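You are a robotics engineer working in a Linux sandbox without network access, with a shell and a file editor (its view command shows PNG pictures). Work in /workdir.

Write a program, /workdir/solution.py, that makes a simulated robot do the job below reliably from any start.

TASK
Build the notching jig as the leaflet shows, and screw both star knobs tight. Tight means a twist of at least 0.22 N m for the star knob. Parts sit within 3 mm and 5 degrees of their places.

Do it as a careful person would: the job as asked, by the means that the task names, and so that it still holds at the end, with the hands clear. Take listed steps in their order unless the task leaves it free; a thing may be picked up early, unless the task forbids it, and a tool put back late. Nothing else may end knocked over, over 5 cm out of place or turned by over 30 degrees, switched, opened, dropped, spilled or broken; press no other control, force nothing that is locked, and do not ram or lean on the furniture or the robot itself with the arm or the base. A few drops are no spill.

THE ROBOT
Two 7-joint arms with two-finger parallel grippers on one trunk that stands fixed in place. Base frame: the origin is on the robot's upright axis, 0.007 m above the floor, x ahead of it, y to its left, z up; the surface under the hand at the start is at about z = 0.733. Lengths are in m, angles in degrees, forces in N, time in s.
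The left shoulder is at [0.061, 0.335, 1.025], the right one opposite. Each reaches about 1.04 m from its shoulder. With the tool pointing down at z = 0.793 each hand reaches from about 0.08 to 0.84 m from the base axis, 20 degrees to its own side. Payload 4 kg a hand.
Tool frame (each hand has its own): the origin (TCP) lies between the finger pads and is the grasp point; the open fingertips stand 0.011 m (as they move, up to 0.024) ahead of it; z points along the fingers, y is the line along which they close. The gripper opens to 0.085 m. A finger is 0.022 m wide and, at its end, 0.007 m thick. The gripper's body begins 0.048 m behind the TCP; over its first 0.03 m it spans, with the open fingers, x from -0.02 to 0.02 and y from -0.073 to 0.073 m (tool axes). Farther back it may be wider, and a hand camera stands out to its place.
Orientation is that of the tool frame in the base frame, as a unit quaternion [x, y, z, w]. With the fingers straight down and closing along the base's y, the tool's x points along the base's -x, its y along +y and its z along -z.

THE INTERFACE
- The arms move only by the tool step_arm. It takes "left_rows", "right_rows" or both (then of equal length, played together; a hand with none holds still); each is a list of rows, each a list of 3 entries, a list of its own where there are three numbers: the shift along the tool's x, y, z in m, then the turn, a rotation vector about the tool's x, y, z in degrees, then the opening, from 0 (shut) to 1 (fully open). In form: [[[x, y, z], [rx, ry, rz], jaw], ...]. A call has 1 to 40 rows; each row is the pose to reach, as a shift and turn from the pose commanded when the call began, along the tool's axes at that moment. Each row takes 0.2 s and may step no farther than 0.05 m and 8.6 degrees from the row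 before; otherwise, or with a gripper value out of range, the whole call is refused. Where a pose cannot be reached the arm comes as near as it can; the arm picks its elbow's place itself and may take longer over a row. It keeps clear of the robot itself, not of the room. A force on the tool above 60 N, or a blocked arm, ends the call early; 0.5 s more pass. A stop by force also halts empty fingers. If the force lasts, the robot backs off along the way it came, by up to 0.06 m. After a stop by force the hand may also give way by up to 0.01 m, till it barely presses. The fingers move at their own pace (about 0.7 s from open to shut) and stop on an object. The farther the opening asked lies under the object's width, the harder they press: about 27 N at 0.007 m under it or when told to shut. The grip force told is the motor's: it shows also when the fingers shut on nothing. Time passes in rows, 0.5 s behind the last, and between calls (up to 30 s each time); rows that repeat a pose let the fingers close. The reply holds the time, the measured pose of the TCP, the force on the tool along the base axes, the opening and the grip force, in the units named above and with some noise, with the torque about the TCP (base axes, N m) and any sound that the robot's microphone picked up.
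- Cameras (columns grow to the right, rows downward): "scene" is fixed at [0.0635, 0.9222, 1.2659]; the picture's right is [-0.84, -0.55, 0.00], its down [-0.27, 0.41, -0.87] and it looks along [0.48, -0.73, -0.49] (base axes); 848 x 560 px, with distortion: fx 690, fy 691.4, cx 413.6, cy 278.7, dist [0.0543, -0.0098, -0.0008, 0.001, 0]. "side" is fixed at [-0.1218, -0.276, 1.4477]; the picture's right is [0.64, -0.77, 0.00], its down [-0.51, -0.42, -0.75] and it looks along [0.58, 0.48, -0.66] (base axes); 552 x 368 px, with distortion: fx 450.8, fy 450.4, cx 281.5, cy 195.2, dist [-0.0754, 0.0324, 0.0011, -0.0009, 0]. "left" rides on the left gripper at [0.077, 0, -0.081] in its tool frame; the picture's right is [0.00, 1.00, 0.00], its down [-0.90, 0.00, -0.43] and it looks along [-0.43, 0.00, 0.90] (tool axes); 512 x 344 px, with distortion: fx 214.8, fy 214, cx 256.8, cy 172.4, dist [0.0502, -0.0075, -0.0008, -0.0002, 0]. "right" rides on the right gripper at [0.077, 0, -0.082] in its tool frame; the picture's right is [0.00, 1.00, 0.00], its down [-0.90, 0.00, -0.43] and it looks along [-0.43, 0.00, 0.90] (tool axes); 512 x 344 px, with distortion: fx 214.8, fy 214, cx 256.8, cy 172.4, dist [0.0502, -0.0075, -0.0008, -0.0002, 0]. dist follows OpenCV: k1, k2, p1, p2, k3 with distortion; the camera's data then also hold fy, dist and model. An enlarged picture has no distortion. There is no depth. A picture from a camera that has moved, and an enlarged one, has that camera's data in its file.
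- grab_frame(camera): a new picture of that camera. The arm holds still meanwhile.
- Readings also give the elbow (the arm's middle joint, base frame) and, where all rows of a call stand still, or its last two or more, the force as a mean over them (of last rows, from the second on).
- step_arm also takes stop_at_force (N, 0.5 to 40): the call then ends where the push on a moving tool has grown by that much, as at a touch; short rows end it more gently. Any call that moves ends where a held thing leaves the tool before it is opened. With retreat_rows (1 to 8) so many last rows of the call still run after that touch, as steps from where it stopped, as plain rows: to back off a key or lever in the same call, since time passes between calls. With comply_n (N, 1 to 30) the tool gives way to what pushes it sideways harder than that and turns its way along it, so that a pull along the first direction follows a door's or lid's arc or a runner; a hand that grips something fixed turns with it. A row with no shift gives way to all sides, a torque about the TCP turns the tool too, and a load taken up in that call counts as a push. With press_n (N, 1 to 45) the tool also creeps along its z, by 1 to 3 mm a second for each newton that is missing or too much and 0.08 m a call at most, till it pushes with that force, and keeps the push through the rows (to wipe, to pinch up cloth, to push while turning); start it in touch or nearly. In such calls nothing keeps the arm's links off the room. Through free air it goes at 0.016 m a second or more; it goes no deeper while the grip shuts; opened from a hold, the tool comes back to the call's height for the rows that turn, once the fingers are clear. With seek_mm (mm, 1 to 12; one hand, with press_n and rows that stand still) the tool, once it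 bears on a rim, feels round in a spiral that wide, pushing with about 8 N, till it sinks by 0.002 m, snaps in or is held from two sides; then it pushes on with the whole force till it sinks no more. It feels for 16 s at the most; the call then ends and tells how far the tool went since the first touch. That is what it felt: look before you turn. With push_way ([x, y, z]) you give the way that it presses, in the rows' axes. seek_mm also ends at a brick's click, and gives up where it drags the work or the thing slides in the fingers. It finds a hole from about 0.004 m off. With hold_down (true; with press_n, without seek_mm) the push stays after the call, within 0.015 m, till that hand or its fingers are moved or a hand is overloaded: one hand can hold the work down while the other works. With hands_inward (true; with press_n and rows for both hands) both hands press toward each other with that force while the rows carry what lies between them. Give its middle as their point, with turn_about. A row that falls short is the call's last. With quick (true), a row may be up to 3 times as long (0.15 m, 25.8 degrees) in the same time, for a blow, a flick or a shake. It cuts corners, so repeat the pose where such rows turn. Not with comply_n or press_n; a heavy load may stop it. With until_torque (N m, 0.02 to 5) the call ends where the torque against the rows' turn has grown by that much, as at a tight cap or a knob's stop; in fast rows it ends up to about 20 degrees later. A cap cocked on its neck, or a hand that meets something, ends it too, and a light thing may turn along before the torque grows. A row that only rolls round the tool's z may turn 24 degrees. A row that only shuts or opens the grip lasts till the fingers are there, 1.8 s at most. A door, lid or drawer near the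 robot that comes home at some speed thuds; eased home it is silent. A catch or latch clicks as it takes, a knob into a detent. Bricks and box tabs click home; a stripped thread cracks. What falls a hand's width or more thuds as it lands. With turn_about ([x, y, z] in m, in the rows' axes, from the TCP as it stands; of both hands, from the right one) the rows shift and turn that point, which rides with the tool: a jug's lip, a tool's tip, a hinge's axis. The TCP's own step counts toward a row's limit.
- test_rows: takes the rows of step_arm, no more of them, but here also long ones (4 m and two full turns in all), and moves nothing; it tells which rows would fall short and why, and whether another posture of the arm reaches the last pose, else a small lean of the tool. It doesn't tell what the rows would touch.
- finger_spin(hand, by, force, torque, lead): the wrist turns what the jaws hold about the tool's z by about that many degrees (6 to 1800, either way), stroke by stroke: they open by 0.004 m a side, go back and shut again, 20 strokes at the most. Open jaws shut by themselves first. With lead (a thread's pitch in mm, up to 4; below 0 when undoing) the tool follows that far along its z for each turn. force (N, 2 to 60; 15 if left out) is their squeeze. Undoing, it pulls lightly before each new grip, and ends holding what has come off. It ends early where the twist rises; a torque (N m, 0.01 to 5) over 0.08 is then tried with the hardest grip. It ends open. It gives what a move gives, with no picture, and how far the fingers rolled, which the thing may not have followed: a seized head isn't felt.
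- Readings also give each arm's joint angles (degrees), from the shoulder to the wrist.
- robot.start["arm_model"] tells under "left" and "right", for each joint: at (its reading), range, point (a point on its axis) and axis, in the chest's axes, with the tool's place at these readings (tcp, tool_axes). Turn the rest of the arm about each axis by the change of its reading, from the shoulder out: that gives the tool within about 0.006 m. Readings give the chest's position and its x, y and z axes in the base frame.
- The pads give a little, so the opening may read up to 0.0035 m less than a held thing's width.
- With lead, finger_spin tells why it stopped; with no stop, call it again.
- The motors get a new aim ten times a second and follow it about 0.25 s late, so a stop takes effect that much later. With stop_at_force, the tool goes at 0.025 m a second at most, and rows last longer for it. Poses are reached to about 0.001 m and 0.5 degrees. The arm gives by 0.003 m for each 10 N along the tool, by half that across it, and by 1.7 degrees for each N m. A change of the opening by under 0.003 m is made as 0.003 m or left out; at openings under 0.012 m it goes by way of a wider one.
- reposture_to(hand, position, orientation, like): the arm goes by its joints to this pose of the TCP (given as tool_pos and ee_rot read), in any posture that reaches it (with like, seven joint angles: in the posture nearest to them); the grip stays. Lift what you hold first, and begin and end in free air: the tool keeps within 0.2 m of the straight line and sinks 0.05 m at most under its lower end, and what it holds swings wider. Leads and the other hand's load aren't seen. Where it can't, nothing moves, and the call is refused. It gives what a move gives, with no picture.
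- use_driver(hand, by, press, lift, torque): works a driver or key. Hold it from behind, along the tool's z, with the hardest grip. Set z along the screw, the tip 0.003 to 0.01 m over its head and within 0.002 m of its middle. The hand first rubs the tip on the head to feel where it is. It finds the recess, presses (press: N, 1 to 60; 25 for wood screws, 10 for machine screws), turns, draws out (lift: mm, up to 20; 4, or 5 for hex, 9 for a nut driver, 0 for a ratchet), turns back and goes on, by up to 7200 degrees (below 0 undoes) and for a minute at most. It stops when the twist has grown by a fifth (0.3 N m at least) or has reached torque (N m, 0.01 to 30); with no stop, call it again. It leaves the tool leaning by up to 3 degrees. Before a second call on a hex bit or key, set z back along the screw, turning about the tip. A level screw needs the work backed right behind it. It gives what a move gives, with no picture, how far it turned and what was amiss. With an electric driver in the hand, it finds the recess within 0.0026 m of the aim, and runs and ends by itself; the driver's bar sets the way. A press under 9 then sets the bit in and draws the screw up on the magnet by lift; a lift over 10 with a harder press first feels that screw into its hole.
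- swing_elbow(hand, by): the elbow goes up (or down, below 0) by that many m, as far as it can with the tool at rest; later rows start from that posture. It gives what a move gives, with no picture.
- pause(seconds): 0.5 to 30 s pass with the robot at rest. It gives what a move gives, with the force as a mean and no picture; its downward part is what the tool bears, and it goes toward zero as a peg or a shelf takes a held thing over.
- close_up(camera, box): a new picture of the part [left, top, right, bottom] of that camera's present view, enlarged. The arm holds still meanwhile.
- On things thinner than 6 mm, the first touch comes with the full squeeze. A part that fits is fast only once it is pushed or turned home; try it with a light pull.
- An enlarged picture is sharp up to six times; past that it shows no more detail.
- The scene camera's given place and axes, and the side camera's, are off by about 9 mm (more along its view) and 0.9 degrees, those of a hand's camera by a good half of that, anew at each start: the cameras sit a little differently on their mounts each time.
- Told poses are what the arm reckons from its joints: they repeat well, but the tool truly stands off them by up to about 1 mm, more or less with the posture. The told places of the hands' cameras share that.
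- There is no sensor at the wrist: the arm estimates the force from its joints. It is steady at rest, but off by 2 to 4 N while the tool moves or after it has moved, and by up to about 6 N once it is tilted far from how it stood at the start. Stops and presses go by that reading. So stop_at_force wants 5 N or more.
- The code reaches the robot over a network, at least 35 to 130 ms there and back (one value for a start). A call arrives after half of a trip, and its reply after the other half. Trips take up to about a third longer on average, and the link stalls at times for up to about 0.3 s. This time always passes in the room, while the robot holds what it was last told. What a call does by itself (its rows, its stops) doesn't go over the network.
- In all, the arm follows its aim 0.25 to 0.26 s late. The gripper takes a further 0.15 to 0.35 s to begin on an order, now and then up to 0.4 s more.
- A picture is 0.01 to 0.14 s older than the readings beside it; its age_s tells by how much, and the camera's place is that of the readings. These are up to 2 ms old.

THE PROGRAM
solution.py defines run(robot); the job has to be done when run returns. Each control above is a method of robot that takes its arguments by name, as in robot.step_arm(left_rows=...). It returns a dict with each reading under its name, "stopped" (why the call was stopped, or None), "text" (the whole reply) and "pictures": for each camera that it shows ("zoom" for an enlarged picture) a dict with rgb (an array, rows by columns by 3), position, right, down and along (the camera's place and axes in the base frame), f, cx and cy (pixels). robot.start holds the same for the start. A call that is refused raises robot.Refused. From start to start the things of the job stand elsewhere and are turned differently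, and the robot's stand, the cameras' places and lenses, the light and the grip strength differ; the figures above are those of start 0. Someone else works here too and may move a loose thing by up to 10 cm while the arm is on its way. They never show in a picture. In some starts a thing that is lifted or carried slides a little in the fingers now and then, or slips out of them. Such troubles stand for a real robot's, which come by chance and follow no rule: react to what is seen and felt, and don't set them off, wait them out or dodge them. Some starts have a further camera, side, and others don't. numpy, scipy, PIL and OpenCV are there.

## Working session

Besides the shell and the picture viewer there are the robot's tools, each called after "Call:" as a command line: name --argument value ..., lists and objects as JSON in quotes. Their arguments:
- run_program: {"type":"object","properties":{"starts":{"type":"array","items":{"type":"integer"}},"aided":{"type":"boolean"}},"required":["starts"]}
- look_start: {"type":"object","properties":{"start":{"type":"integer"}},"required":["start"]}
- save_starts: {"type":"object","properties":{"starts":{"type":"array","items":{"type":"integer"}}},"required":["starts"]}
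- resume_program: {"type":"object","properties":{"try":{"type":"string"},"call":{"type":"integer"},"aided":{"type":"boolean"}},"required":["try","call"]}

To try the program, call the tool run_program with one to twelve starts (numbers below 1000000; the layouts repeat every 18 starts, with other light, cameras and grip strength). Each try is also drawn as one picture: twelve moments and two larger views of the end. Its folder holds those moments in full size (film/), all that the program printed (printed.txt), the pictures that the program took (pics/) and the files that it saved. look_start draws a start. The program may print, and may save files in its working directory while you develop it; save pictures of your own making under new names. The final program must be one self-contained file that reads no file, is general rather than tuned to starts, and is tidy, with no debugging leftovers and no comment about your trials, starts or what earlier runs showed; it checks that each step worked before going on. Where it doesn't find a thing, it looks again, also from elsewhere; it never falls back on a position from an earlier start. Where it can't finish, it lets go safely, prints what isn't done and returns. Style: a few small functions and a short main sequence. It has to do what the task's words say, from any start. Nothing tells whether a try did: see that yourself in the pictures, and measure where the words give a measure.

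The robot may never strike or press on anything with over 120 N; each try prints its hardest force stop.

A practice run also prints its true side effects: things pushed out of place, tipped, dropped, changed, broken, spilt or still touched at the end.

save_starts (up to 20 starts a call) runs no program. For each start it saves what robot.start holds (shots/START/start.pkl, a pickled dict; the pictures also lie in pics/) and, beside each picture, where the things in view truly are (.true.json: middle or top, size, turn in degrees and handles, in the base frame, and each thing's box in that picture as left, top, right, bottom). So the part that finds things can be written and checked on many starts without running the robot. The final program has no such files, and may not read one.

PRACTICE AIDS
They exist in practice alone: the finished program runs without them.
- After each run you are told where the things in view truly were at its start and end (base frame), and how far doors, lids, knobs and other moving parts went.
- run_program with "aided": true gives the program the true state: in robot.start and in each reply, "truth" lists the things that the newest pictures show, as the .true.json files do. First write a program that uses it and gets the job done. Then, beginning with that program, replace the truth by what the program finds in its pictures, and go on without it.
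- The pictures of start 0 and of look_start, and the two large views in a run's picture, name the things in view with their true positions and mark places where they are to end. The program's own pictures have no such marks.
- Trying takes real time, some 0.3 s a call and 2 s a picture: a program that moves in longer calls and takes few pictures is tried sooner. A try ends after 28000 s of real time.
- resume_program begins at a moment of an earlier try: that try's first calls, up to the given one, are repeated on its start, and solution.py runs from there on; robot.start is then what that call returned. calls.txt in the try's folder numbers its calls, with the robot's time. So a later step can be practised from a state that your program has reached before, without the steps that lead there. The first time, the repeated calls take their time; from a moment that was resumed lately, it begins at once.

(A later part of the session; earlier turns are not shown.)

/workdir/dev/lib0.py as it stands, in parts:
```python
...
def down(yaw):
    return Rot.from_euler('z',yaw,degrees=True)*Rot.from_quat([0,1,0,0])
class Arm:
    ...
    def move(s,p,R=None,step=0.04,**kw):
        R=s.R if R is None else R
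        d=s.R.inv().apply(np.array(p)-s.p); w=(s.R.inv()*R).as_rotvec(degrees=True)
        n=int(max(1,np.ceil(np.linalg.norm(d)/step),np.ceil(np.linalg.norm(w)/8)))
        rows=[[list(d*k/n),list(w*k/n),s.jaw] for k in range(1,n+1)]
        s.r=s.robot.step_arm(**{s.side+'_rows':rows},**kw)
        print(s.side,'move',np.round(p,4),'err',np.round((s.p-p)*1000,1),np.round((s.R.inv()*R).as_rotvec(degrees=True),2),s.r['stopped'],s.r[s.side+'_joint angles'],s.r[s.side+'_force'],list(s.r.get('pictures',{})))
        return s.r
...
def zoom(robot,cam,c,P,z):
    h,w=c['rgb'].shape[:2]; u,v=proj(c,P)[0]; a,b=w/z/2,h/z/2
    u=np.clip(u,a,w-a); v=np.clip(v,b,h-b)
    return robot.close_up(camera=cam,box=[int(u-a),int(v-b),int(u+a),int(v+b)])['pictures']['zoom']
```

View /workdir/pics/a.png

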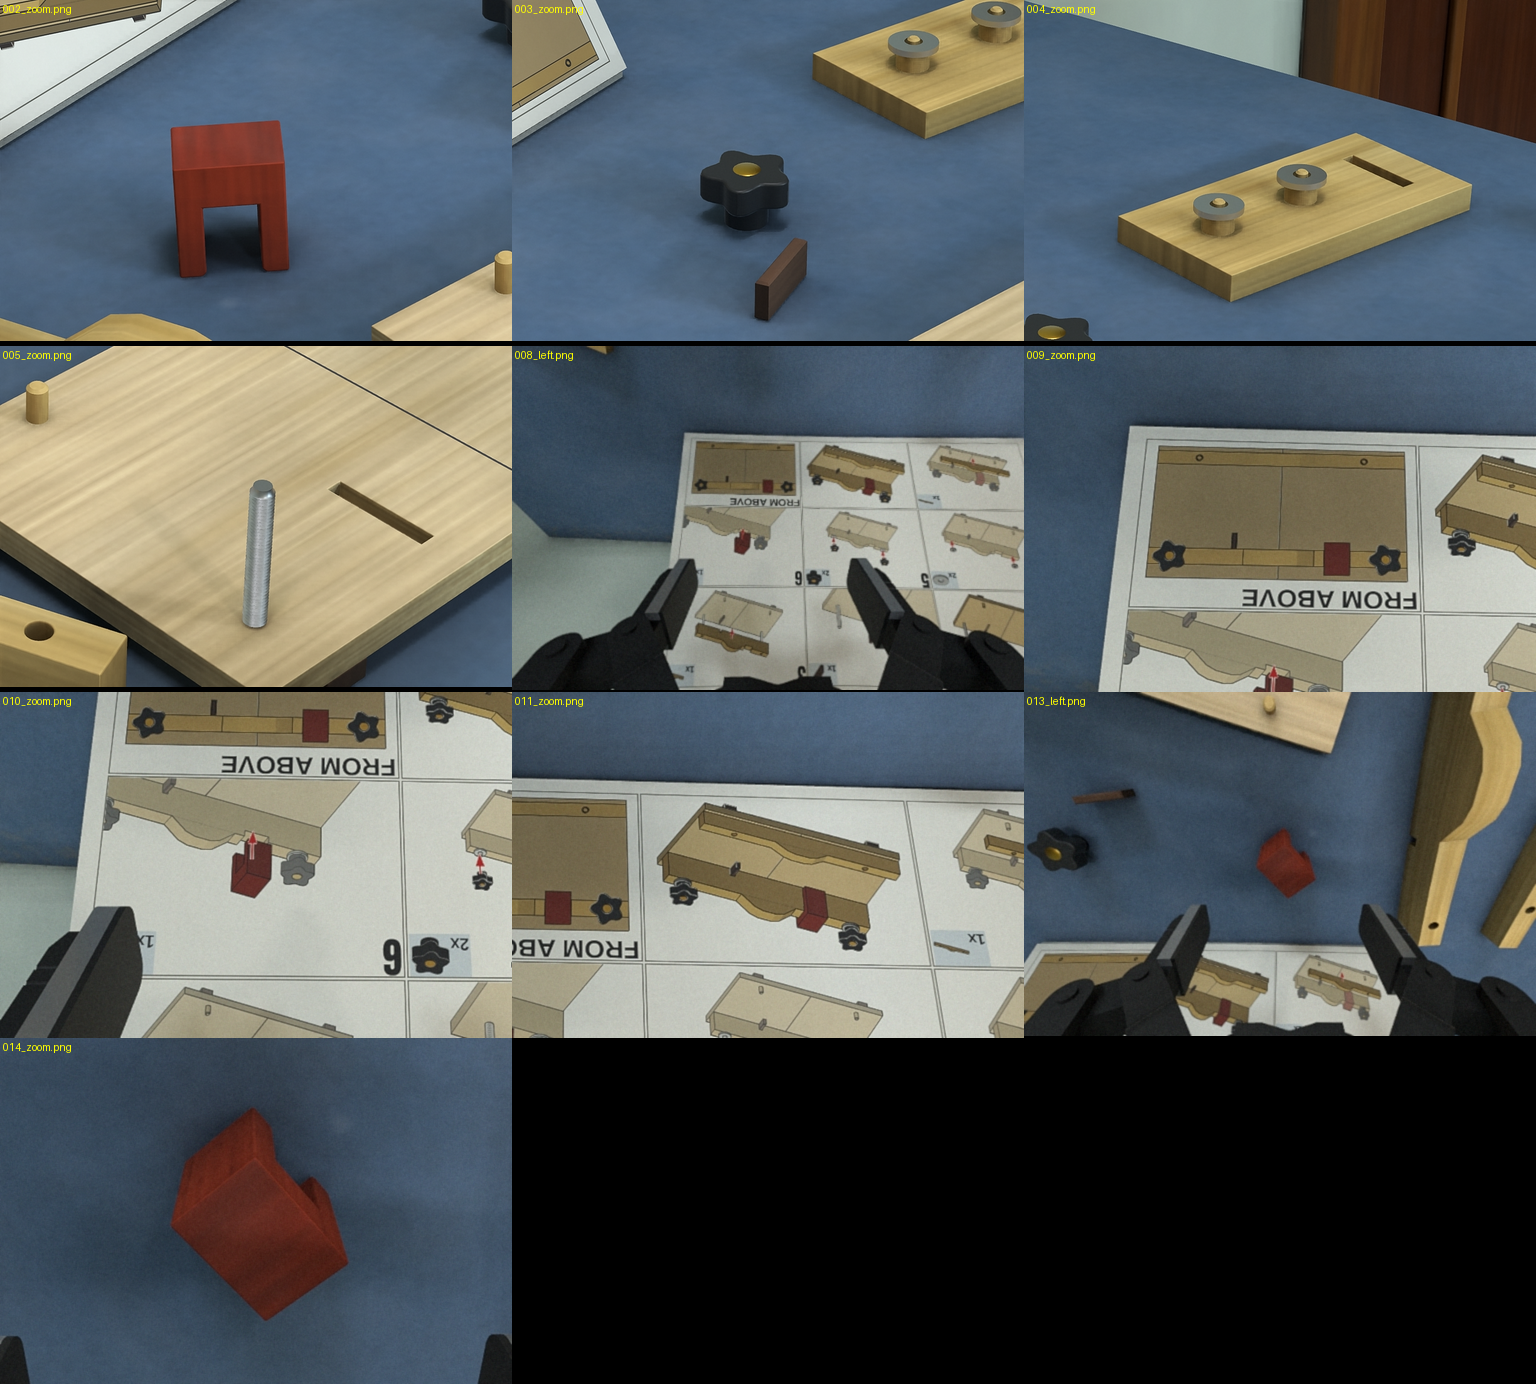

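```bash
cd /workdir && cat dev/lib0.py > solution.py; cat >> solution.py <<'E'
def run(robot):
    L,R=Arm(robot,'left'),Arm(robot,'right')
    R.move([0.35,-0.35,1.05],down(-30))
    out=[]
    def look(A,target,yaw,dist,zs,tilt=0):
        Rr=down(yaw)*Rot.from_euler('y',tilt,degrees=True)
        v=np.array([-0.26,0,0.966])
        p=np.array(target)-Rr.apply(np.array([0.077,0,-0.081])+dist*v)
        A.move(p,Rr)
        A.r=robot.pause(seconds=0.5)
        print('  after pause',np.round((A.p-p)*1000,1),np.round((A.R.inv()*Rr).as_rotvec(degrees=True),2))
        c=robot.grab_frame(camera=A.side)['pictures'][A.side]
        out.append(dict(side=A.side,p=A.p,q=A.R.as_quat(),pic=c))
        for P,z in zs:
            out.append(dict(side=A.side,p=A.p,q=A.R.as_quat(),pic=zoom(robot,A.side,c,P,z)))
    def dk(x,y,z):
        return np.array([0.354,0.213,0.733])+Rot.from_euler('z',75,degrees=True).apply([x,y,z])
    def fe(x,z):
        return np.array([0.496,0.426,0.733])+Rot.from_euler('z',6,degrees=True).apply([x,0,z])
    def br(x,z):
        return np.array([0.515+x,0.539,0.733+z])
    feats=[(dk(0.125,0.06,0.045),4),(dk(-0.125,0.06,0.045),4),(dk(0.05,0.045,0.02),5),(dk(0.115,-0.075,0.02),5),(dk(-0.115,-0.075,0.02),5)]
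    look(L,dk(0,0,0.02),-15,0.24,feats,0)
    look(L,dk(0,0,0.02),60,0.26,feats,-10)
    look(L,dk(0,0,0.02),165,0.24,feats,15)
    look(L,dk(0,0,0.02),165,0.24,feats,-20)
    f2=[(fe(x,0.03),3) for x in(-0.11,0,0.11)]+[(br(x,0.02),3) for x in(-0.11,0,0.11)]
    look(L,[0.5,0.48,0.76],90,0.24,f2,15)
    look(L,[0.5,0.48,0.76],90,0.24,f2,-25)
    look(L,[0.5,0.48,0.76],90,0.26,f2,45)
    pickle.dump(out,open('views.pkl','wb'))
    L.move([0.45,0.3,0.9],down(90))
    p0=L.p;R0=L.R
    for d in ([0,0,0],[0.0002,0,0],[0.0002,0,0],[0.0002,0,0],[0.0005,0,0],[-0.0002,0,0],[-0.0002,0,0],[-0.0005,0,0],[0,0.0003,0],[0,0.0003,0],[0,0,0.01],[0,0,0.01],[0,0,-0.02],[0,0,0]):
        L.r=robot.step_arm(left_rows=[[d,[0,0,0],1]])
        print(d,np.round(R0.inv().apply(L.p-p0)*1000,1),np.round((R0.inv()*L.R).as_rotvec(degrees=True),2),L.r['left_force'],L.r['left_torque'])
    for d in (0.1,0.1,0.1,0.2,-0.1,-0.1,-0.2):
        L.r=robot.step_arm(left_rows=[[[0,0,0],[0,0,d],1]])
        print(d,np.round(R0.inv().apply(L.p-p0)*1000,1),np.round((R0.inv()*L.R).as_rotvec(degrees=True),2))
    print(L.r['text']); print(L.r.keys())
    print(robot.test_rows(left_rows=[[[0,0,0],[0,0,170],1],[[0,0.5,0],[0,0,170],1]]))
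E
```

```text
(no output)
```

Call:
run_program --starts '[0]' --aided true

```text
start 0: the program ran to its end; ended at 44 s after 83 calls; force stops 0; side effects: none; picture: runs/005_start0/film.png
truly, at the start (base frame, m): jig deck middle [0.354, 0.213, 0.77], turned 75.0 degrees; low bridge middle [0.515, 0.539, 0.752], turned -180.0 degrees; dark index block middle [0.508, 0.151, 0.742], turned -172.0 degrees; notched fence middle [0.496, 0.426, 0.764], turned 6.0 degrees; stop block middle [0.562, 0.303, 0.757], turned -140.0 degrees; washer middle [0.553, -0.045, 0.759], turned -109.0 degrees; washer middle [0.535, -0.096, 0.759], turned -109.0 degrees; star knob middle [0.372, -0.166, 0.746], turned -116.0 degrees; star knob middle [0.555, 0.103, 0.746], turned -34.0 degrees; dark wedge middle [0.394, 0.671, 0.777], turned -96.0 degrees; dark wedge middle [0.4, 0.731, 0.777], turned -96.0 degrees; wedge holder middle [0.397, 0.701, 0.748], turned -96.0 degrees; washer holder middle [0.536, -0.094, 0.748], turned -109.0 degrees; leaflet middle [0.778, 0.223, 0.866], turned -92.0 degrees
truly, at the end (base frame, m): jig deck middle [0.354, 0.213, 0.77], turned 75.0 degrees; low bridge middle [0.515, 0.539, 0.752], turned -180.0 degrees; dark index block middle [0.508, 0.151, 0.742], turned -172.0 degrees; notched fence middle [0.496, 0.426, 0.764], turned 6.0 degrees; stop block middle [0.562, 0.303, 0.757], turned -140.0 degrees; washer middle [0.553, -0.045, 0.759], turned -109.0 degrees; washer middle [0.535, -0.096, 0.759], turned -109.0 degrees; star knob middle [0.372, -0.166, 0.746], turned -116.0 degrees; star knob middle [0.555, 0.103, 0.746], turned -34.0 degrees; dark wedge middle [0.394, 0.671, 0.777], turned -96.0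 degrees; wedge holder middle [0.397, 0.701, 0.748], turned -96.0 degrees; dark wedge middle [0.4, 0.731, 0.777], turned -96.0 degrees; leaflet middle [0.778, 0.223, 0.866], turned -92.0 degrees; washer holder middle [0.536, -0.094, 0.748], turned -109.0 degrees
d', 'text', 'time', 'left_tool_pos', 'left_ee_rot', 'left_force', 'left_torque', 'left_gripper_width', 'left_grip_force', 'left_joint angles', 'left_elbow', 'right_tool_pos', 'right_ee_rot', 'right_force', 'right_torque', 'right_gripper_width', 'right_grip_force', 'right_joint angles', 'right_elbow', "left joints allow a turn about the tool's z of", 'chest position', 'chest axes', 'truth', 'pictures'])
{'stopped': None, 'text': 'every row is in reach', 'every row is in reach': '', 'truth': [{'name': 'jig deck', 'centre': [0.354, 0.213, 0.77], 'size': [0.3, 0.17, 0.073], 'yaw': 75.0, 'tilt': 0, 'foot_top_z': [0.733, 0.806]}, {'name': 'low bridge', 'centre': [0.515, 0.539, 0.752], 'size': [0.3, 0.018, 0.038], 'yaw': -180.0, 'tilt': 0, 'foot_top_z': [0.733, 0.771]}, {'name': 'dark index block', 'centre': [0.508, 0.151, 0.742], 'size': [0.006, 0.04, 0.018], 'yaw': -172.0, 'tilt': 0, 'foot_top_z': [0.733, 0.751]}, {'name': 'notched fence', 'centre': [0.496, 0.426, 0.764], 'size': [0.3, 0.02, 0.062], 'yaw': 6.0, 'tilt': 0, 'foot_top_z': [0.733, 0.795]}, {'name': 'stop block', 'centre': [0.562, 0.303, 0.757], 'size': [0.041, 0.03, 0.048], 'yaw': -140.0, 'tilt': 0, 'foot_top_z': [0.733, 0.781]}, {'name': 'washer', 'centre': [0.553, -0.045, 0.759], 'size': [0.024, 0.024, 0.003], 'yaw': -109.0, 'tilt': 0, 'foot_top_z': [0.757, 0.76]}, {'name': 'washer', 'centre': [0.535, -0.096, 0.759], 'size': [0.024, 0.024, 0.003], 'yaw': -109.0, 'tilt': 0, 'foot_top_z': [0.757, 0.76]}, {'name': 'star knob', 'centre': [0.372, -0.166, 0.746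], 'size': [0.037, 0.038, 0.025], 'yaw': -116.0, 'tilt': 0, 'foot_top_z': [0.733, 0.758]}, {'name': 'star knob', 'centre': [0.555, 0.103, 0.746], 'size': [0.037, 0.038, 0.025], 'yaw': -34.0, 'tilt': 0, 'foot_top_z': [0.733, 0.758]}, {'name': 'dark wedge', 'centre': [0.394, 0.671, 0.777], 'size': [0.018, 0.01, 0.072], 'yaw': -96.0, 'tilt': 0, 'foot_top_z': [0.741, 0.813]}, {'name': 'wedge holder', 'centre': [0.397, 0.701, 0.748], 'size': [0.12, 0.056, 0.03], 'yaw': -96.0, 'tilt': 0, 'foot_top_z': [0.733, 0.763]}, {'name': 'dark wedge', 'centre': [0.4, 0.731, 0.777], 'size': [0.018, 0.01, 0.072], 'yaw': -96.0, 'tilt': 0, 'foot_top_z': [0.741, 0.813]}, {'name': 'leaflet', 'centre': [0.778, 0.223, 0.866], 'size': [0.42, 0.193, 0.265], 'yaw': -92.0, 'tilt': 0, 'foot_top_z': [0.733, 0.999]}, {'name': 'washer holder', 'centre': [0.536, -0.094, 0.748], 'size': [0.16, 0.08, 0.029], 'yaw': -109.0, 'tilt': 0, 'foot_top_z': [0.733, 0.762]}], 'pictures': {}}
```

```bash
cd /workdir && head -37 runs/005_start0/printed.txt; ls runs/005_start0
```

```text
right move [ 0.35 -0.35  1.05] err [ 0.3  0.4 -0.8] [ 0.08 -0.14  0.34] None [10.7, -1.9, 14.5, 107.8, 0.4, 74.1, 153.9] [-0.7, 1.6, -0.3] []
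left move [0.3681 0.2092 0.9038] err [-0.4 -0.1 -0.4] [ 0.26  0.2  -0.06] None [62.3, 18.6, 51.6, 121.2, -19.2, 48.4, -164.1] [1.7, 2.1, 0.0] []
  after pause [-0.   0.2 -0.2] [ 0.26  0.2  -0.06]
left move [0.3439 0.1954 0.9222] err [ 0.9  0.6 -0.4] [-0.21 -0.53 -3.56] None [73.8, 87.1, 138.2, 122.3, -56.9, 117.5, -175.4] [2.6, 0.4, -0.3] []
  after pause [ 0.8  0.9 -0.4] [-0.1  -0.73 -3.57]
left move [0.3027 0.2268 0.8949] err [ 41.7 -29.5  26.8] [   5.55   16.5  -108.4 ] None [73.5, 86.7, 138.2, 122.7, -56.8, 117.4, -175.3] [3.8, 0.1, 0.3] []
  after pause [ 41.6 -29.6  26.8] [   5.7    16.61 -108.39]
left move [0.3906 0.2032 0.8997] err [-46.2  -5.2  22.3] [ -27.07   -7.39 -104.1 ] None [73.4, 86.8, 138.2, 122.7, -56.8, 117.4, -175.6] [2.8, -0.2, 0.2] []
  after pause [-46.2  -5.1  22.3] [ -27.07   -7.39 -104.1 ]
left move [0.5    0.5331 0.9019] err [-31.3 -65.9   2.6] [ 0.27  4.59 -7.  ] None [17.4, 75.8, 110.6, 99.9, -72.1, 117.5, -175.4] [0.4, 0.9, -0.3] []
  after pause [-31.3 -66.3   2.7] [ 0.27  4.59 -7.  ]
left move [0.5    0.4295 0.9029] err [-31.6  35.5   2.1] [ -2.41 -33.97  -6.71] None [18.4, 76.6, 112.2, 100.9, -72.5, 117.5, -175.2] [0.8, 1.5, -1.6] []
  after pause [-31.6  35.7   1.9] [ -2.35 -33.9   -6.81]
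left move [0.5    0.607  0.8737] err [ -29.7 -121.9   26.1] [ 1.68 31.38 -6.41] None [13.1, 74.4, 106.5, 97.1, -72.5, 117.3, -175.2] [2.3, 1.9, -1.9] []
  after pause [ -29.7 -122.3   26.2] [ 1.68 31.54 -6.42]
left move [0.45 0.3  0.9 ] err [ 17.8 172.6  -0.2] [ -1.14 -12.68  -6.09] None [15.5, 74.5, 107.5, 99.4, -72.1, 116.7, -175.5] [2.3, 0.4, -1.9] []
[0, 0, 0] [-0.1  0.1  0.1] [-0.06  0.08 -0.17] [2.2, 0.4, -1.8] [-0.15, 0.34, -0.16]
[0.0002, 0, 0] [-0.1  0.1  0.1] [-0.06  0.08 -0.17] [2.1, 0.4, -1.8] [-0.15, 0.32, -0.17]
[0.0002, 0, 0] [-0.1  0.1  0.1] [-0.06  0.08 -0.17] [2.1, 0.4, -1.8] [-0.15, 0.33, -0.17]
[0.0002, 0, 0] [ 1.  -0.7  0.1] [-0.08  0.08 -0.01] [1.6, -0.1, -1.5] [-0.12, 0.19, -0.17]
[0.0005, 0, 0] [1.3 0.3 0.3] [-0.06  0.08 -0.17] [1.3, 0.4, -3.2] [-0.16, 0.15, -0.14]
[-0.0002, 0, 0] [1.3 0.2 0.1] [-0.06  0.08 -0.17] [1.3, 0.4, -3.1] [-0.17, 0.15, -0.13]
[-0.0002, 0, 0] [ 0.5 -0.4 -0.1] [-0.06  0.08 -0.17] [0.4, 0.8, -1.8] [-0.21, 0.06, -0.12]
[-0.0005, 0, 0] [-0.4  0.3 -0.1] [-0.06  0.08 -0.17] [1.8, 0.8, -2.1] [-0.29, 0.23, -0.17]
[0, 0.0003, 0] [-0.2  0.2 -0.3] [-0.06  0.08 -0.17] [1.8, 0.8, -2.2] [-0.28, 0.23, -0.17]
[0, 0.0003, 0] [-0.2  0.2 -0.2] [-0.06  0.08 -0.17] [1.8, 0.7, -2.2] [-0.27, 0.24, -0.18]
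[0, 0, 0.01] [ 0.6  0.7 10.3] [ 0.03  0.16 -0.16] [2.4, 0.9, -1.3] [-0.16, 0.35, -0.16]
[0, 0, 0.01] [-0.3  0.8 20.3] [-0.08  0.08 -0.01] [1.1, 0.3, 0.1] [-0.09, 0.25, -0.1]
[0, 0, -0.02] [ 0.6  0.3 -0.4] [0. 0. 0.] [0.2, -0.1, -3.2] [-0.14, 0.06, -0.12]
[0, 0, 0] [0.6 0.5 0.2] [-0.06  0.08 -0.17] [0.3, -0.2, -3.3] [-0.12, 0.07, -0.12]
0.1 [0.6 0.5 0.1] [-0.06  0.08 -0.17]
0.1 [0.6 0.4 0.2] [-0.11  0.09  0.31]
0.1 [0.8 0.4 0.4] [-0.12  0.25  0.47]
0.2 [0.6 0.4 0.1] [-0.11  0.09  0.31]
-0.1 [0.6 0.4 0.1] [-0.11  0.09  0.31]
-0.1 [0.6 0.4 0.1] [-0.11  0.09  0.31]
-0.2 [0.6 0.4 0.1] [-0.11  0.09  0.31]
calls.txt
film
film.png
pics
printed.txt
solution.py
views.pkl
```

```bash
cd /workdir && cat > dev/lib1.py <<'E'
import numpy as np, pickle
from scipy.spatial.transform import Rotation as Rot
LOG=open('log.txt','w')
def log(*a): print(*a,file=LOG,flush=True)
def down(yaw,tilt=0):
    return Rot.from_euler('z',yaw,degrees=True)*Rot.from_quat([0,1,0,0])*Rot.from_euler('y',tilt,degrees=True)
def wrap(a): return (a+180)%360-180
class Arm:
    def __init__(s,robot,side):
        s.robot,s.side=robot,side; s.r=robot.start; s.jaw=1.0
        s.sh=np.array([0.06,0.33 if side=='left' else -0.33])
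    @property
    def p(s): return np.array(s.r[s.side+'_tool_pos'])
    @property
    def R(s): return Rot.from_quat(s.r[s.side+'_ee_rot'])
    @property
    def q(s): return np.array(s.r[s.side+'_joint angles'])
    def az(s,p): d=np.array(p)[:2]-s.sh; return np.degrees(np.arctan2(d[1],d[0]))
    def home(s,p,yaw):
        sg=1 if s.side=='right' else -1
        like=[sg*s.az(p),15,0,95,0,70,sg*wrap(yaw-s.az(p)-180)]
        s.r=s.robot.reposture_to(hand=s.side,position=list(p),orientation=list(down(yaw).as_quat()),like=like)
        log('home',s.r['time'],s.p,s.q,like)
    def move(s,p,yaw,tilt=0,step=0.04,**kw):
        p=np.array(p); y=s.R.apply([0,1,0]); y0=np.degrees(np.arctan2(-y[0],y[1])); t0=(down(y0).inv()*s.R).as_rotvec(degrees=True)[1]
        sg=1 if s.side=='right' else -1
        want=wrap(yaw-s.az(p)-180)-sg*s.q[6]+s.az(p)-s.az(s.p)
        turn=want+wrap(yaw-y0-want)
        n=int(max(1,np.ceil(np.linalg.norm(p-s.p)/step),np.ceil(np.hypot(turn,tilt-t0)/7.5)))
        path=[(s.p+(p-s.p)*k/n,down(y0+turn*k/n,t0+(tilt-t0)*k/n)) for k in range(1,n+1)]
        for i in range(0,n,20):
            rows=[[list(s.R.inv().apply(a-s.p)),list((s.R.inv()*b).as_rotvec(degrees=True)),s.jaw] for a,b in path[i:i+20]]
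            s.r=s.robot.step_arm(**{s.side+'_rows':rows},**kw)
        log(s.side,'move',np.round(p,4),yaw,tilt,'err',np.round((s.p-p)*1000,1),np.round((s.R.inv()*down(yaw,tilt)).as_rotvec(degrees=True),2),s.r['stopped'],s.q,s.r[s.side+'_force'])
        return s.r
def proj(c,P):
    d=np.atleast_2d(P)-c['position']; x=d@c['right']/(d@c['along']); y=d@c['down']/(d@c['along'])
    k=c.get('dist',[0]*5); r2=x*x+y*y; s=1+k[0]*r2+k[1]*r2*r2
    return np.c_[c['cx']+c['f']*x*s,c['cy']+c.get('fy',c['f'])*y*s]
def zoom(robot,cam,c,P,z):
    h,w=c['rgb'].shape[:2]; u,v=proj(c,P)[0]; a,b=w/z/2,h/z/2
    u=np.clip(u,a,w-a); v=np.clip(v,b,h-b)
    return robot.close_up(camera=cam,box=[int(u-a),int(v-b),int(u+a),int(v+b)])['pictures']['zoom']
E
cat dev/lib1.py > solution.py; cat >> solution.py <<'E'
def run(robot):
    L,R=Arm(robot,'left'),Arm(robot,'right')
    R.home([0.35,-0.35,1.05],150)
    L.home([0.42,0.4,1.05],200)
    out=[]
    def look(A,target,yaw,dist,zs,tilt=0):
        Rr=down(yaw,tilt)
        v=np.array([-0.26,0,0.966])
        p=np.array(target)-Rr.apply(np.array([0.077,0,-0.081])+dist*v)
        A.move(p,yaw,tilt)
        A.r=robot.pause(seconds=0.5)
        c=robot.grab_frame(camera=A.side)['pictures'][A.side]
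        out.append(dict(side=A.side,p=A.p,q=A.R.as_quat(),pic=c))
        for P,z in zs:
            out.append(dict(side=A.side,p=A.p,q=A.R.as_quat(),pic=zoom(robot,A.side,c,P,z)))
    def dk(x,y,z):
        return np.array([0.354,0.213,0.733])+Rot.from_euler('z',75,degrees=True).apply([x,y,z])
    def fe(x,z):
        return np.array([0.496,0.426,0.733])+Rot.from_euler('z',6,degrees=True).apply([x,0,z])
    def br(x,z):
        return np.array([0.515+x,0.539,0.733+z])
    feats=[(dk(0.125,0.06,0.045),4),(dk(-0.125,0.06,0.045),4),(dk(0.05,0.045,0.02),5),(dk(0.115,-0.075,0.02),5),(dk(-0.115,-0.075,0.02),5)]
    look(L,dk(0,0,0.02),165,0.24,feats,15)
    look(L,dk(0,0,0.02),165,0.24,feats,-20)
    look(L,dk(0,0,0.02),60,0.26,feats,-10)
    look(L,dk(0,0,0.02),300,0.24,feats,0)
    f2=[(fe(x,0.03),3) for x in(-0.11,0,0.11)]+[(br(x,0.02),3) for x in(-0.11,0,0.11)]
    look(L,[0.5,0.48,0.76],90,0.24,f2,15)
    look(L,[0.5,0.48,0.76],90,0.24,f2,-25)
    look(L,[0.5,0.48,0.76],270,0.26,f2,-35)
    pickle.dump(out,open('views.pkl','wb'))
    L.move([0.5,0.2,0.9],150)
    c=robot.grab_frame(camera='left')['pictures']['left']
    cr=lambda c:Rot.from_matrix(np.c_[c['right'],c['down'],c['along']])
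    p0=L.p;R0=L.R;C0=cr(c);tot=np.zeros(4)
    for d in ([0,0,0,0],)+([0.2,0,0,0],)*6+([-0.2,0,0,0],)*6+([0,0.2,0,0],)*4+([0,-0.2,0,0],)*4+([0,0,2,0],)*5+([0,0,-10,0],)+([0,0,0,0.1],)*5+([0,0,0,-0.1],)*5:
        tot+=d
        L.r=robot.step_arm(left_rows=[[list(np.array(d[:3])/1000),[0,0,d[3]],1]])
        c=robot.grab_frame(camera='left')['pictures']['left']
        log(np.round(tot,1),np.round(R0.inv().apply(L.p-p0)*1000,1),np.round(R0.inv().apply((cr(c)*C0.inv()).as_rotvec(degrees=True)),2),L.q,L.r['left_force'])
    log(L.r['text'])
E
```

```text
(no output)
```

Call:
run_program --starts '[0]' --aided true

```text
start 0: the program ran to its end; ended at 97 s after 140 calls; force stops 0; side effects: none; picture: runs/006_start0/film.png
truly, at the start (base frame, m): jig deck middle [0.354, 0.213, 0.77], turned 75.0 degrees; low bridge middle [0.515, 0.539, 0.752], turned -180.0 degrees; dark index block middle [0.508, 0.151, 0.742], turned -172.0 degrees; notched fence middle [0.496, 0.426, 0.764], turned 6.0 degrees; stop block middle [0.562, 0.303, 0.757], turned -140.0 degrees; washer middle [0.553, -0.045, 0.759], turned -109.0 degrees; washer middle [0.535, -0.096, 0.759], turned -109.0 degrees; star knob middle [0.372, -0.166, 0.746], turned -116.0 degrees; star knob middle [0.555, 0.103, 0.746], turned -34.0 degrees; dark wedge middle [0.394, 0.671, 0.777], turned -96.0 degrees; dark wedge middle [0.4, 0.731, 0.777], turned -96.0 degrees; wedge holder middle [0.397, 0.701, 0.748], turned -96.0 degrees; washer holder middle [0.536, -0.094, 0.748], turned -109.0 degrees; leaflet middle [0.778, 0.223, 0.866], turned -92.0 degrees
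truly, at the end (base frame, m): jig deck middle [0.354, 0.213, 0.77], turned 75.0 degrees; low bridge middle [0.515, 0.539, 0.752], turned -180.0 degrees; dark index block middle [0.508, 0.151, 0.742], turned -172.0 degrees; notched fence middle [0.496, 0.426, 0.764], turned 6.0 degrees; stop block middle [0.562, 0.303, 0.757], turned -140.0 degrees; washer middle [0.553, -0.045, 0.759], turned -109.0 degrees; washer middle [0.535, -0.096, 0.759], turned -109.0 degrees; star knob middle [0.372, -0.166, 0.746], turned -116.0 degrees; star knob middle [0.555, 0.103, 0.746], turned -34.0 degrees; leaflet middle [0.778, 0.223, 0.866], turned -92.0 degrees; washer holder middle [0.536, -0.094, 0.748], turned -109.0 degrees
```

```bash
cd /workdir && head -48 runs/006_start0/log.txt
```

```text
home 8.8 [ 0.3497 -0.3497  1.0498] [-3.500e+00 -1.700e+00  8.000e-01  1.075e+02 -1.000e-01  7.410e+01
 -2.540e+01] [np.float64(-3.945186229037556), 15, 0, 95, 0, 70, np.float64(-26.054813770962454)]
home 16.1 [0.4203 0.3996 1.0498] [-13.6   8.8  -2.9  96.3   0.5  75.   -9.4] [np.float64(-11.003540851749506), 15, 0, 95, 0, 70, np.float64(-8.996459148250494)]
left move [0.3027 0.2268 0.8949] 165 15 err [-0.8 -0.2  0.9] [-0.    0.05  0.05] None [ 3.800e+00 -1.000e-01 -2.220e+01  1.429e+02  7.400e+00  2.270e+01
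 -1.770e+01] [2.2, 1.7, -0.5]
left move [0.3906 0.2032 0.8997] 165 -20 err [-0.2 -0.1  0.2] [-0.09 -0.36 -0.03] None [  6.9  32.  -19.   97.8   7.1  71.4 -13.2] [0.3, 0.6, 0.5]
left move [0.3439 0.1954 0.9222] 60 -10 err [ 0.1 -0.5  0.8] [-0.1   0.01 -0.17] None [ -2.9  16.5 -46.3 119.8  27.2  54.   60.6] [2.2, 2.7, 0.4]
left move [0.3613 0.2004 0.9038] 300 0 err [ 0.2  0.1 -0.3] [ 0.   -0.    0.25] None [  27.5   14.     5.5  120.3   -1.9   45.7 -141.3] [-0.3, 0.4, 0.0]
left move [0.5    0.5331 0.9019] 90 15 err [-1.4  0.4  0.1] [-0.08 -0.19 -0.01] None [-56.5  44.1 -42.4  82.8  14.9  68.3 105.4] [0.5, 0.9, -1.4]
left move [0.5    0.4295 0.9029] 90 -25 err [-0.3  0.2  0. ] [-0.06  0.07  0.1 ] None [-13.   31.8 -24.8 101.7  43.7  61.7  55.1] [1.6, 1.5, 1.9]
left move [0.5    0.5699 0.9048] 270 -35 err [ 0.   0.5 -0.5] [-0.08  0.05  0.28] None [-41.9  50.3   3.7  65.4 -26.8  91.  -39.5] [1.2, 0.6, -2.4]
left move [0.5 0.2 0.9] 150 0 err [-1.1 -0.4 -0.5] [-0.06 -0.22 -0.38] None [  2.4  30.7 -20.9  96.7  12.9  54.8   2.4] [1.8, 2.6, -0.4]
[0. 0. 0. 0.] [ 0.4  0.2 -0.3] [-0.04  0.03 -0.16] [  2.4  30.7 -20.9  96.6  12.8  54.8   2.3] [0.8, 1.9, -1.0]
[0.2 0.  0.  0. ] [ 0.4  0.2 -0.2] [-0.04  0.01 -0.16] [  2.4  30.7 -20.9  96.6  12.8  54.8   2.3] [0.8, 2.0, -1.0]
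[0.4 0.  0.  0. ] [ 0.5 -0.7  0. ] [-0.05  0.03 -0.16] [  2.3  30.7 -20.9  96.5  12.8  54.9   2.4] [-0.2, 0.8, -2.5]
[0.6 0.  0.  0. ] [ 0.6 -0.6  0.1] [-0.05  0.03 -0.15] [  2.3  30.7 -20.9  96.5  12.8  54.9   2.4] [-0.1, 0.8, -2.4]
[0.8 0.  0.  0. ] [ 0.6 -0.6  0. ] [-0.05  0.03 -0.15] [  2.3  30.7 -20.9  96.5  12.8  54.9   2.4] [0.0, 0.7, -2.4]
[1. 0. 0. 0.] [ 1.8 -0.1  0.1] [-0.04  0.01 -0.16] [  2.4  30.8 -20.9  96.3  12.8  55.    2.3] [0.2, 1.0, -2.6]
[1.2 0.  0.  0. ] [ 1.6 -0.2  0.2] [-0.04  0.01 -0.17] [  2.4  30.8 -20.9  96.4  12.8  55.    2.3] [0.2, 0.9, -2.6]
[1. 0. 0. 0.] [ 1.6 -0.2  0.1] [-0.04  0.01 -0.16] [  2.4  30.8 -20.9  96.4  12.8  55.    2.3] [0.2, 1.0, -2.6]
[0.8 0.  0.  0. ] [ 1.6 -0.2  0.2] [-0.04  0.01 -0.16] [  2.4  30.8 -20.9  96.4  12.8  55.    2.3] [0.2, 1.0, -2.7]
[0.6 0.  0.  0. ] [ 0.4 -0.5  0. ] [-0.06  0.02 -0.15] [  2.3  30.7 -20.9  96.5  12.8  54.9   2.4] [2.0, -0.4, -2.3]
[0.4 0.  0.  0. ] [ 0.6 -0.4 -0.1] [-0.06  0.03 -0.15] [  2.3  30.7 -20.9  96.5  12.8  54.9   2.4] [1.9, -0.3, -2.3]
[0.2 0.  0.  0. ] [ 0.6 -0.4  0. ] [-0.06  0.02 -0.15] [  2.3  30.7 -20.9  96.5  12.8  54.9   2.4] [1.9, -0.4, -2.2]
[0. 0. 0. 0.] [ 0.6 -0.4  0. ] [-0.06  0.03 -0.15] [  2.3  30.7 -20.9  96.5  12.8  54.9   2.4] [2.0, -0.4, -2.3]
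[0.  0.2 0.  0. ] [ 0.6 -0.4  0. ] [-0.06  0.03 -0.15] [  2.3  30.7 -20.9  96.5  12.8  54.9   2.4] [1.9, -0.4, -2.3]
[0.  0.4 0.  0. ] [ 0.4  0.6 -0.1] [-0.05  0.03 -0.13] [  2.4  30.7 -20.9  96.7  12.8  54.8   2.3] [0.3, 0.0, -1.9]
[0.  0.6 0.  0. ] [ 0.4  0.5 -0.1] [-0.06  0.03 -0.13] [  2.4  30.7 -20.9  96.6  12.8  54.8   2.3] [0.3, 0.0, -1.9]
[0.  0.8 0.  0. ] [ 0.3  0.5 -0.1] [-0.06  0.02 -0.13] [  2.4  30.7 -20.9  96.6  12.8  54.8   2.3] [0.4, 0.1, -1.8]
[0.  0.6 0.  0. ] [ 0.4  0.5 -0.1] [-0.06  0.03 -0.13] [  2.4  30.7 -20.9  96.6  12.8  54.8   2.3] [0.4, 0.1, -1.9]
[0.  0.4 0.  0. ] [ 0.3  0.5 -0.1] [-0.06  0.03 -0.13] [  2.4  30.7 -20.9  96.6  12.8  54.8   2.3] [0.4, 0.0, -1.8]
[0.  0.2 0.  0. ] [ 0.4  0.5 -0.1] [-0.06  0.03 -0.13] [  2.4  30.7 -20.9  96.6  12.8  54.8   2.3] [0.3, 0.0, -1.8]
[0. 0. 0. 0.] [ 0.8 -0.6 -0.1] [-0.06  0.04 -0.16] [  2.3  30.7 -20.9  96.5  12.8  54.9   2.4] [0.5, -0.6, -1.4]
[0. 0. 2. 0.] [ 0.4 -0.5  2.3] [-0.06 -0.01 -0.17] [  2.4  30.9 -20.8  96.7  12.9  54.5   2.3] [1.9, 1.0, -1.3]
[0. 0. 4. 0.] [ 0.5 -0.3  4.1] [-0.04  0.03 -0.14] [  2.4  31.1 -20.7  96.9  12.9  54.2   2.2] [1.7, 0.8, -1.0]
[0. 0. 6. 0.] [ 0.8 -0.4  5.9] [-0.06  0.03 -0.16] [  2.5  31.2 -20.7  97.   13.   53.9   2.2] [1.1, 0.5, -1.9]
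[0. 0. 8. 0.] [ 0.7 -0.4  7.8] [-0.04  0.01 -0.15] [  2.5  31.4 -20.6  97.1  13.1  53.6   2.1] [2.6, 2.6, 0.4]
[ 0.  0. 10.  0.] [ 0.6 -0.3 10. ] [-0.04  0.01 -0.15] [  2.5  31.5 -20.6  97.3  13.2  53.3   2. ] [1.7, -0.7, 1.1]
[0. 0. 0. 0.] [ 0.3 -0.3 -0.2] [-0.03  0.06 -0.15] [  2.4  30.6 -20.8  96.6  12.7  54.8   2.4] [0.9, 0.8, -2.9]
[0.  0.  0.  0.1] [ 0.4 -0.3  0.1] [-0.03  0.03 -0.15] [  2.4  30.7 -20.8  96.6  12.7  54.8   2.4] [1.0, 1.0, -3.0]
[0.  0.  0.  0.2] [ 0.4 -0.3  0. ] [-0.03  0.04 -0.15] [  2.4  30.7 -20.8  96.6  12.7  54.8   2.4] [0.9, 0.9, -3.0]
[0.  0.  0.  0.3] [ 0.4 -0.3  0. ] [-0.03  0.04 -0.15] [  2.4  30.7 -20.8  96.6  12.7  54.8   2.4] [0.9, 0.9, -2.9]
[0.  0.  0.  0.4] [ 0.4 -0.3  0. ] [-0.03  0.04 -0.15] [  2.4  30.7 -20.8  96.6  12.7  54.8   2.4] [0.9, 0.9, -2.9]
[0.  0.  0.  0.5] [ 0.4 -0.3  0. ] [-0.05  0.02  0.33] [  2.3  30.7 -20.9  96.6  12.8  54.8   2.8] [1.3, 0.7, -2.4]
[0.  0.  0.  0.4] [ 0.4 -0.3  0.1] [-0.05  0.01  0.34] [  2.3  30.7 -20.9  96.6  12.8  54.8   2.8] [1.3, 0.7, -2.4]
[0.  0.  0.  0.3] [ 0.4 -0.3  0. ] [-0.05  0.02  0.34] [  2.3  30.7 -20.9  96.6  12.8  54.8   2.8] [1.2, 0.7, -2.4]
[0.  0.  0.  0.2] [ 0.3 -0.2  0.1] [-0.05  0.02 -0.15] [  2.4  30.7 -20.8  96.6  12.7  54.8   2.4] [0.6, 0.3, -1.5]
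[0.  0.  0.  0.1] [ 0.4 -0.3  0. ] [-0.05  0.03 -0.15] [  2.4  30.7 -20.8  96.6  12.7  54.8   2.4] [0.6, 0.4, -1.6]
```

```bash
cd /workdir && cp runs/006_start0/views.pkl dev/views0.pkl && cat dev/lib1.py > solution.py; cat >> solution.py <<'E'
def run(robot):
    L,R=Arm(robot,'left'),Arm(robot,'right')
    R.home([0.35,-0.35,1.05],150)
    L.home([0.42,0.4,1.05],200)
    rng=np.random.default_rng(0); out=[]
    for P,yaw in (([0.5,0.2,0.9],180),([0.35,0.4,0.9],110)):
        L.move(P,yaw); cur=np.zeros(3); o=[]
        for i in range(150):
            t=rng.uniform(-1.5,1.5,3)/1000
            L.r=robot.step_arm(left_rows=[[list(down(yaw).inv().apply(t-cur)),[0,0,0],1]]); cur=t
            o.append(np.r_[t*1000,(L.p-P)*1000,L.r['left_force']])
        out.append(o)
    np.save('grid.npy',out)
E
```

```text
(no output)
```

Call:
run_program --starts '[19]' --aided true

```text
start 19: the program ran to its end; ended at 249 s after 304 calls; force stops 0; side effects: none; picture: runs/007_start19/film.png
truly, at the start (base frame, m): jig deck middle [0.45, 0.132, 0.77], turned -179.0 degrees; low bridge middle [0.5, 0.368, 0.753], turned -11.0 degrees; dark index block middle [0.343, -0.231, 0.743], turned 113.0 degrees; notched fence middle [0.45, 0.288, 0.765], turned -9.0 degrees; stop block middle [0.541, 0.001, 0.758], turned 167.0 degrees; washer middle [0.637, -0.132, 0.759], turned -121.0 degrees; washer middle [0.609, -0.178, 0.759], turned -121.0 degrees; star knob middle [0.342, -0.078, 0.746], turned 60.0 degrees; star knob middle [0.468, -0.044, 0.746], turned -131.0 degrees; washer holder middle [0.61, -0.176, 0.748], turned -121.0 degrees
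truly, at the end (base frame, m): jig deck middle [0.45, 0.132, 0.77], turned -179.0 degrees; low bridge middle [0.5, 0.368, 0.753], turned -11.0 degrees; dark index block middle [0.343, -0.231, 0.743], turned 113.0 degrees; notched fence middle [0.45, 0.288, 0.765], turned -9.0 degrees; stop block middle [0.541, 0.001, 0.758], turned 167.0 degrees; washer middle [0.637, -0.132, 0.759], turned -121.0 degrees; washer middle [0.609, -0.178, 0.759], turned -121.0 degrees; star knob middle [0.342, -0.078, 0.746], turned 60.0 degrees; star knob middle [0.468, -0.044, 0.746], turned -131.0 degrees; dark wedge middle [0.399, 0.551, 0.778], turned -91.0 degrees; wedge holder middle [0.4, 0.581, 0.749], turned -91.0 degrees; dark wedge middle [0.4, 0.611, 0.778], turned -91.0 degrees; washer holder middle [0.61, -0.176, 0.748], turned -121.0 degrees
```

```bash
cd /workdir && python3 - <<'E'
import numpy as np,cv2
g=np.load('runs/007_start19/grid.npy')
im=np.full((600,1200,3),255,np.uint8)
for k in range(2):
    o=g[k]; e=o[:,3:6]-o[:,:3]; print(e.mean(0),e.std(0),abs(e).max(0))
    for j,(a,b) in enumerate(((3,4),(3,5),(0,3),(2,5))):
        for r in o: cv2.circle(im,(int(150+300*j+r[a]*55),int(150+300*k-r[b]*55)),2,(0,0,0),-1)
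        cv2.rectangle(im,(300*j,300*k),(300*j+299,300*k+299),(200,0,0))
cv2.imwrite('pics/a.png',im)
E
```

```text
[-0.49650923  0.03423922  0.29249338] [0.33601127 0.37272222 0.289878  ] [1.45000412 1.15813235 0.94216547]
[ 0.20393107 -0.41177955  0.21650901] [0.32614937 0.33448405 0.3107135 ] [1.14309074 1.25314239 1.04707527]
```

View /workdir/pics/a.png

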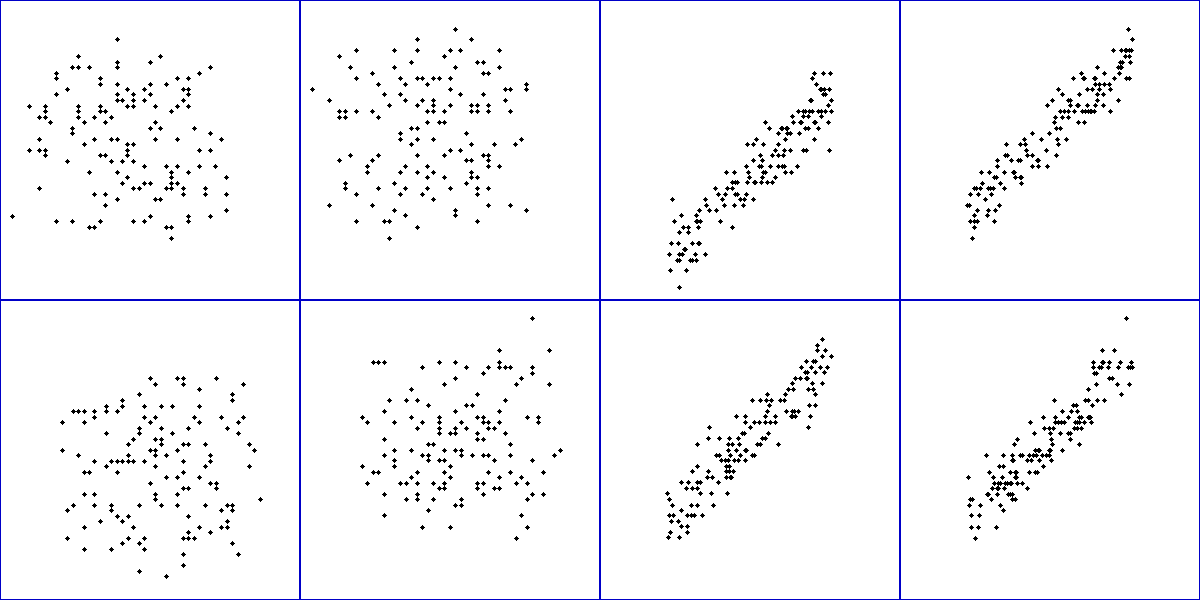

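```bash
cd /workdir && python3 - <<'E'
import pickle,sys
from PIL import Image
V=pickle.load(open('dev/views0.pkl','rb'))
idx=[0,1,3,4,24,25,26,27,31,33,36,37]
im=Image.new('RGB',(512*3,346*4))
for i,k in enumerate(idx): im.paste(Image.fromarray(V[k]['pic']['rgb']),((i%3)*512,(i//3)*346))
im.save('pics/a.png')
E
```

```text
(no output)
```

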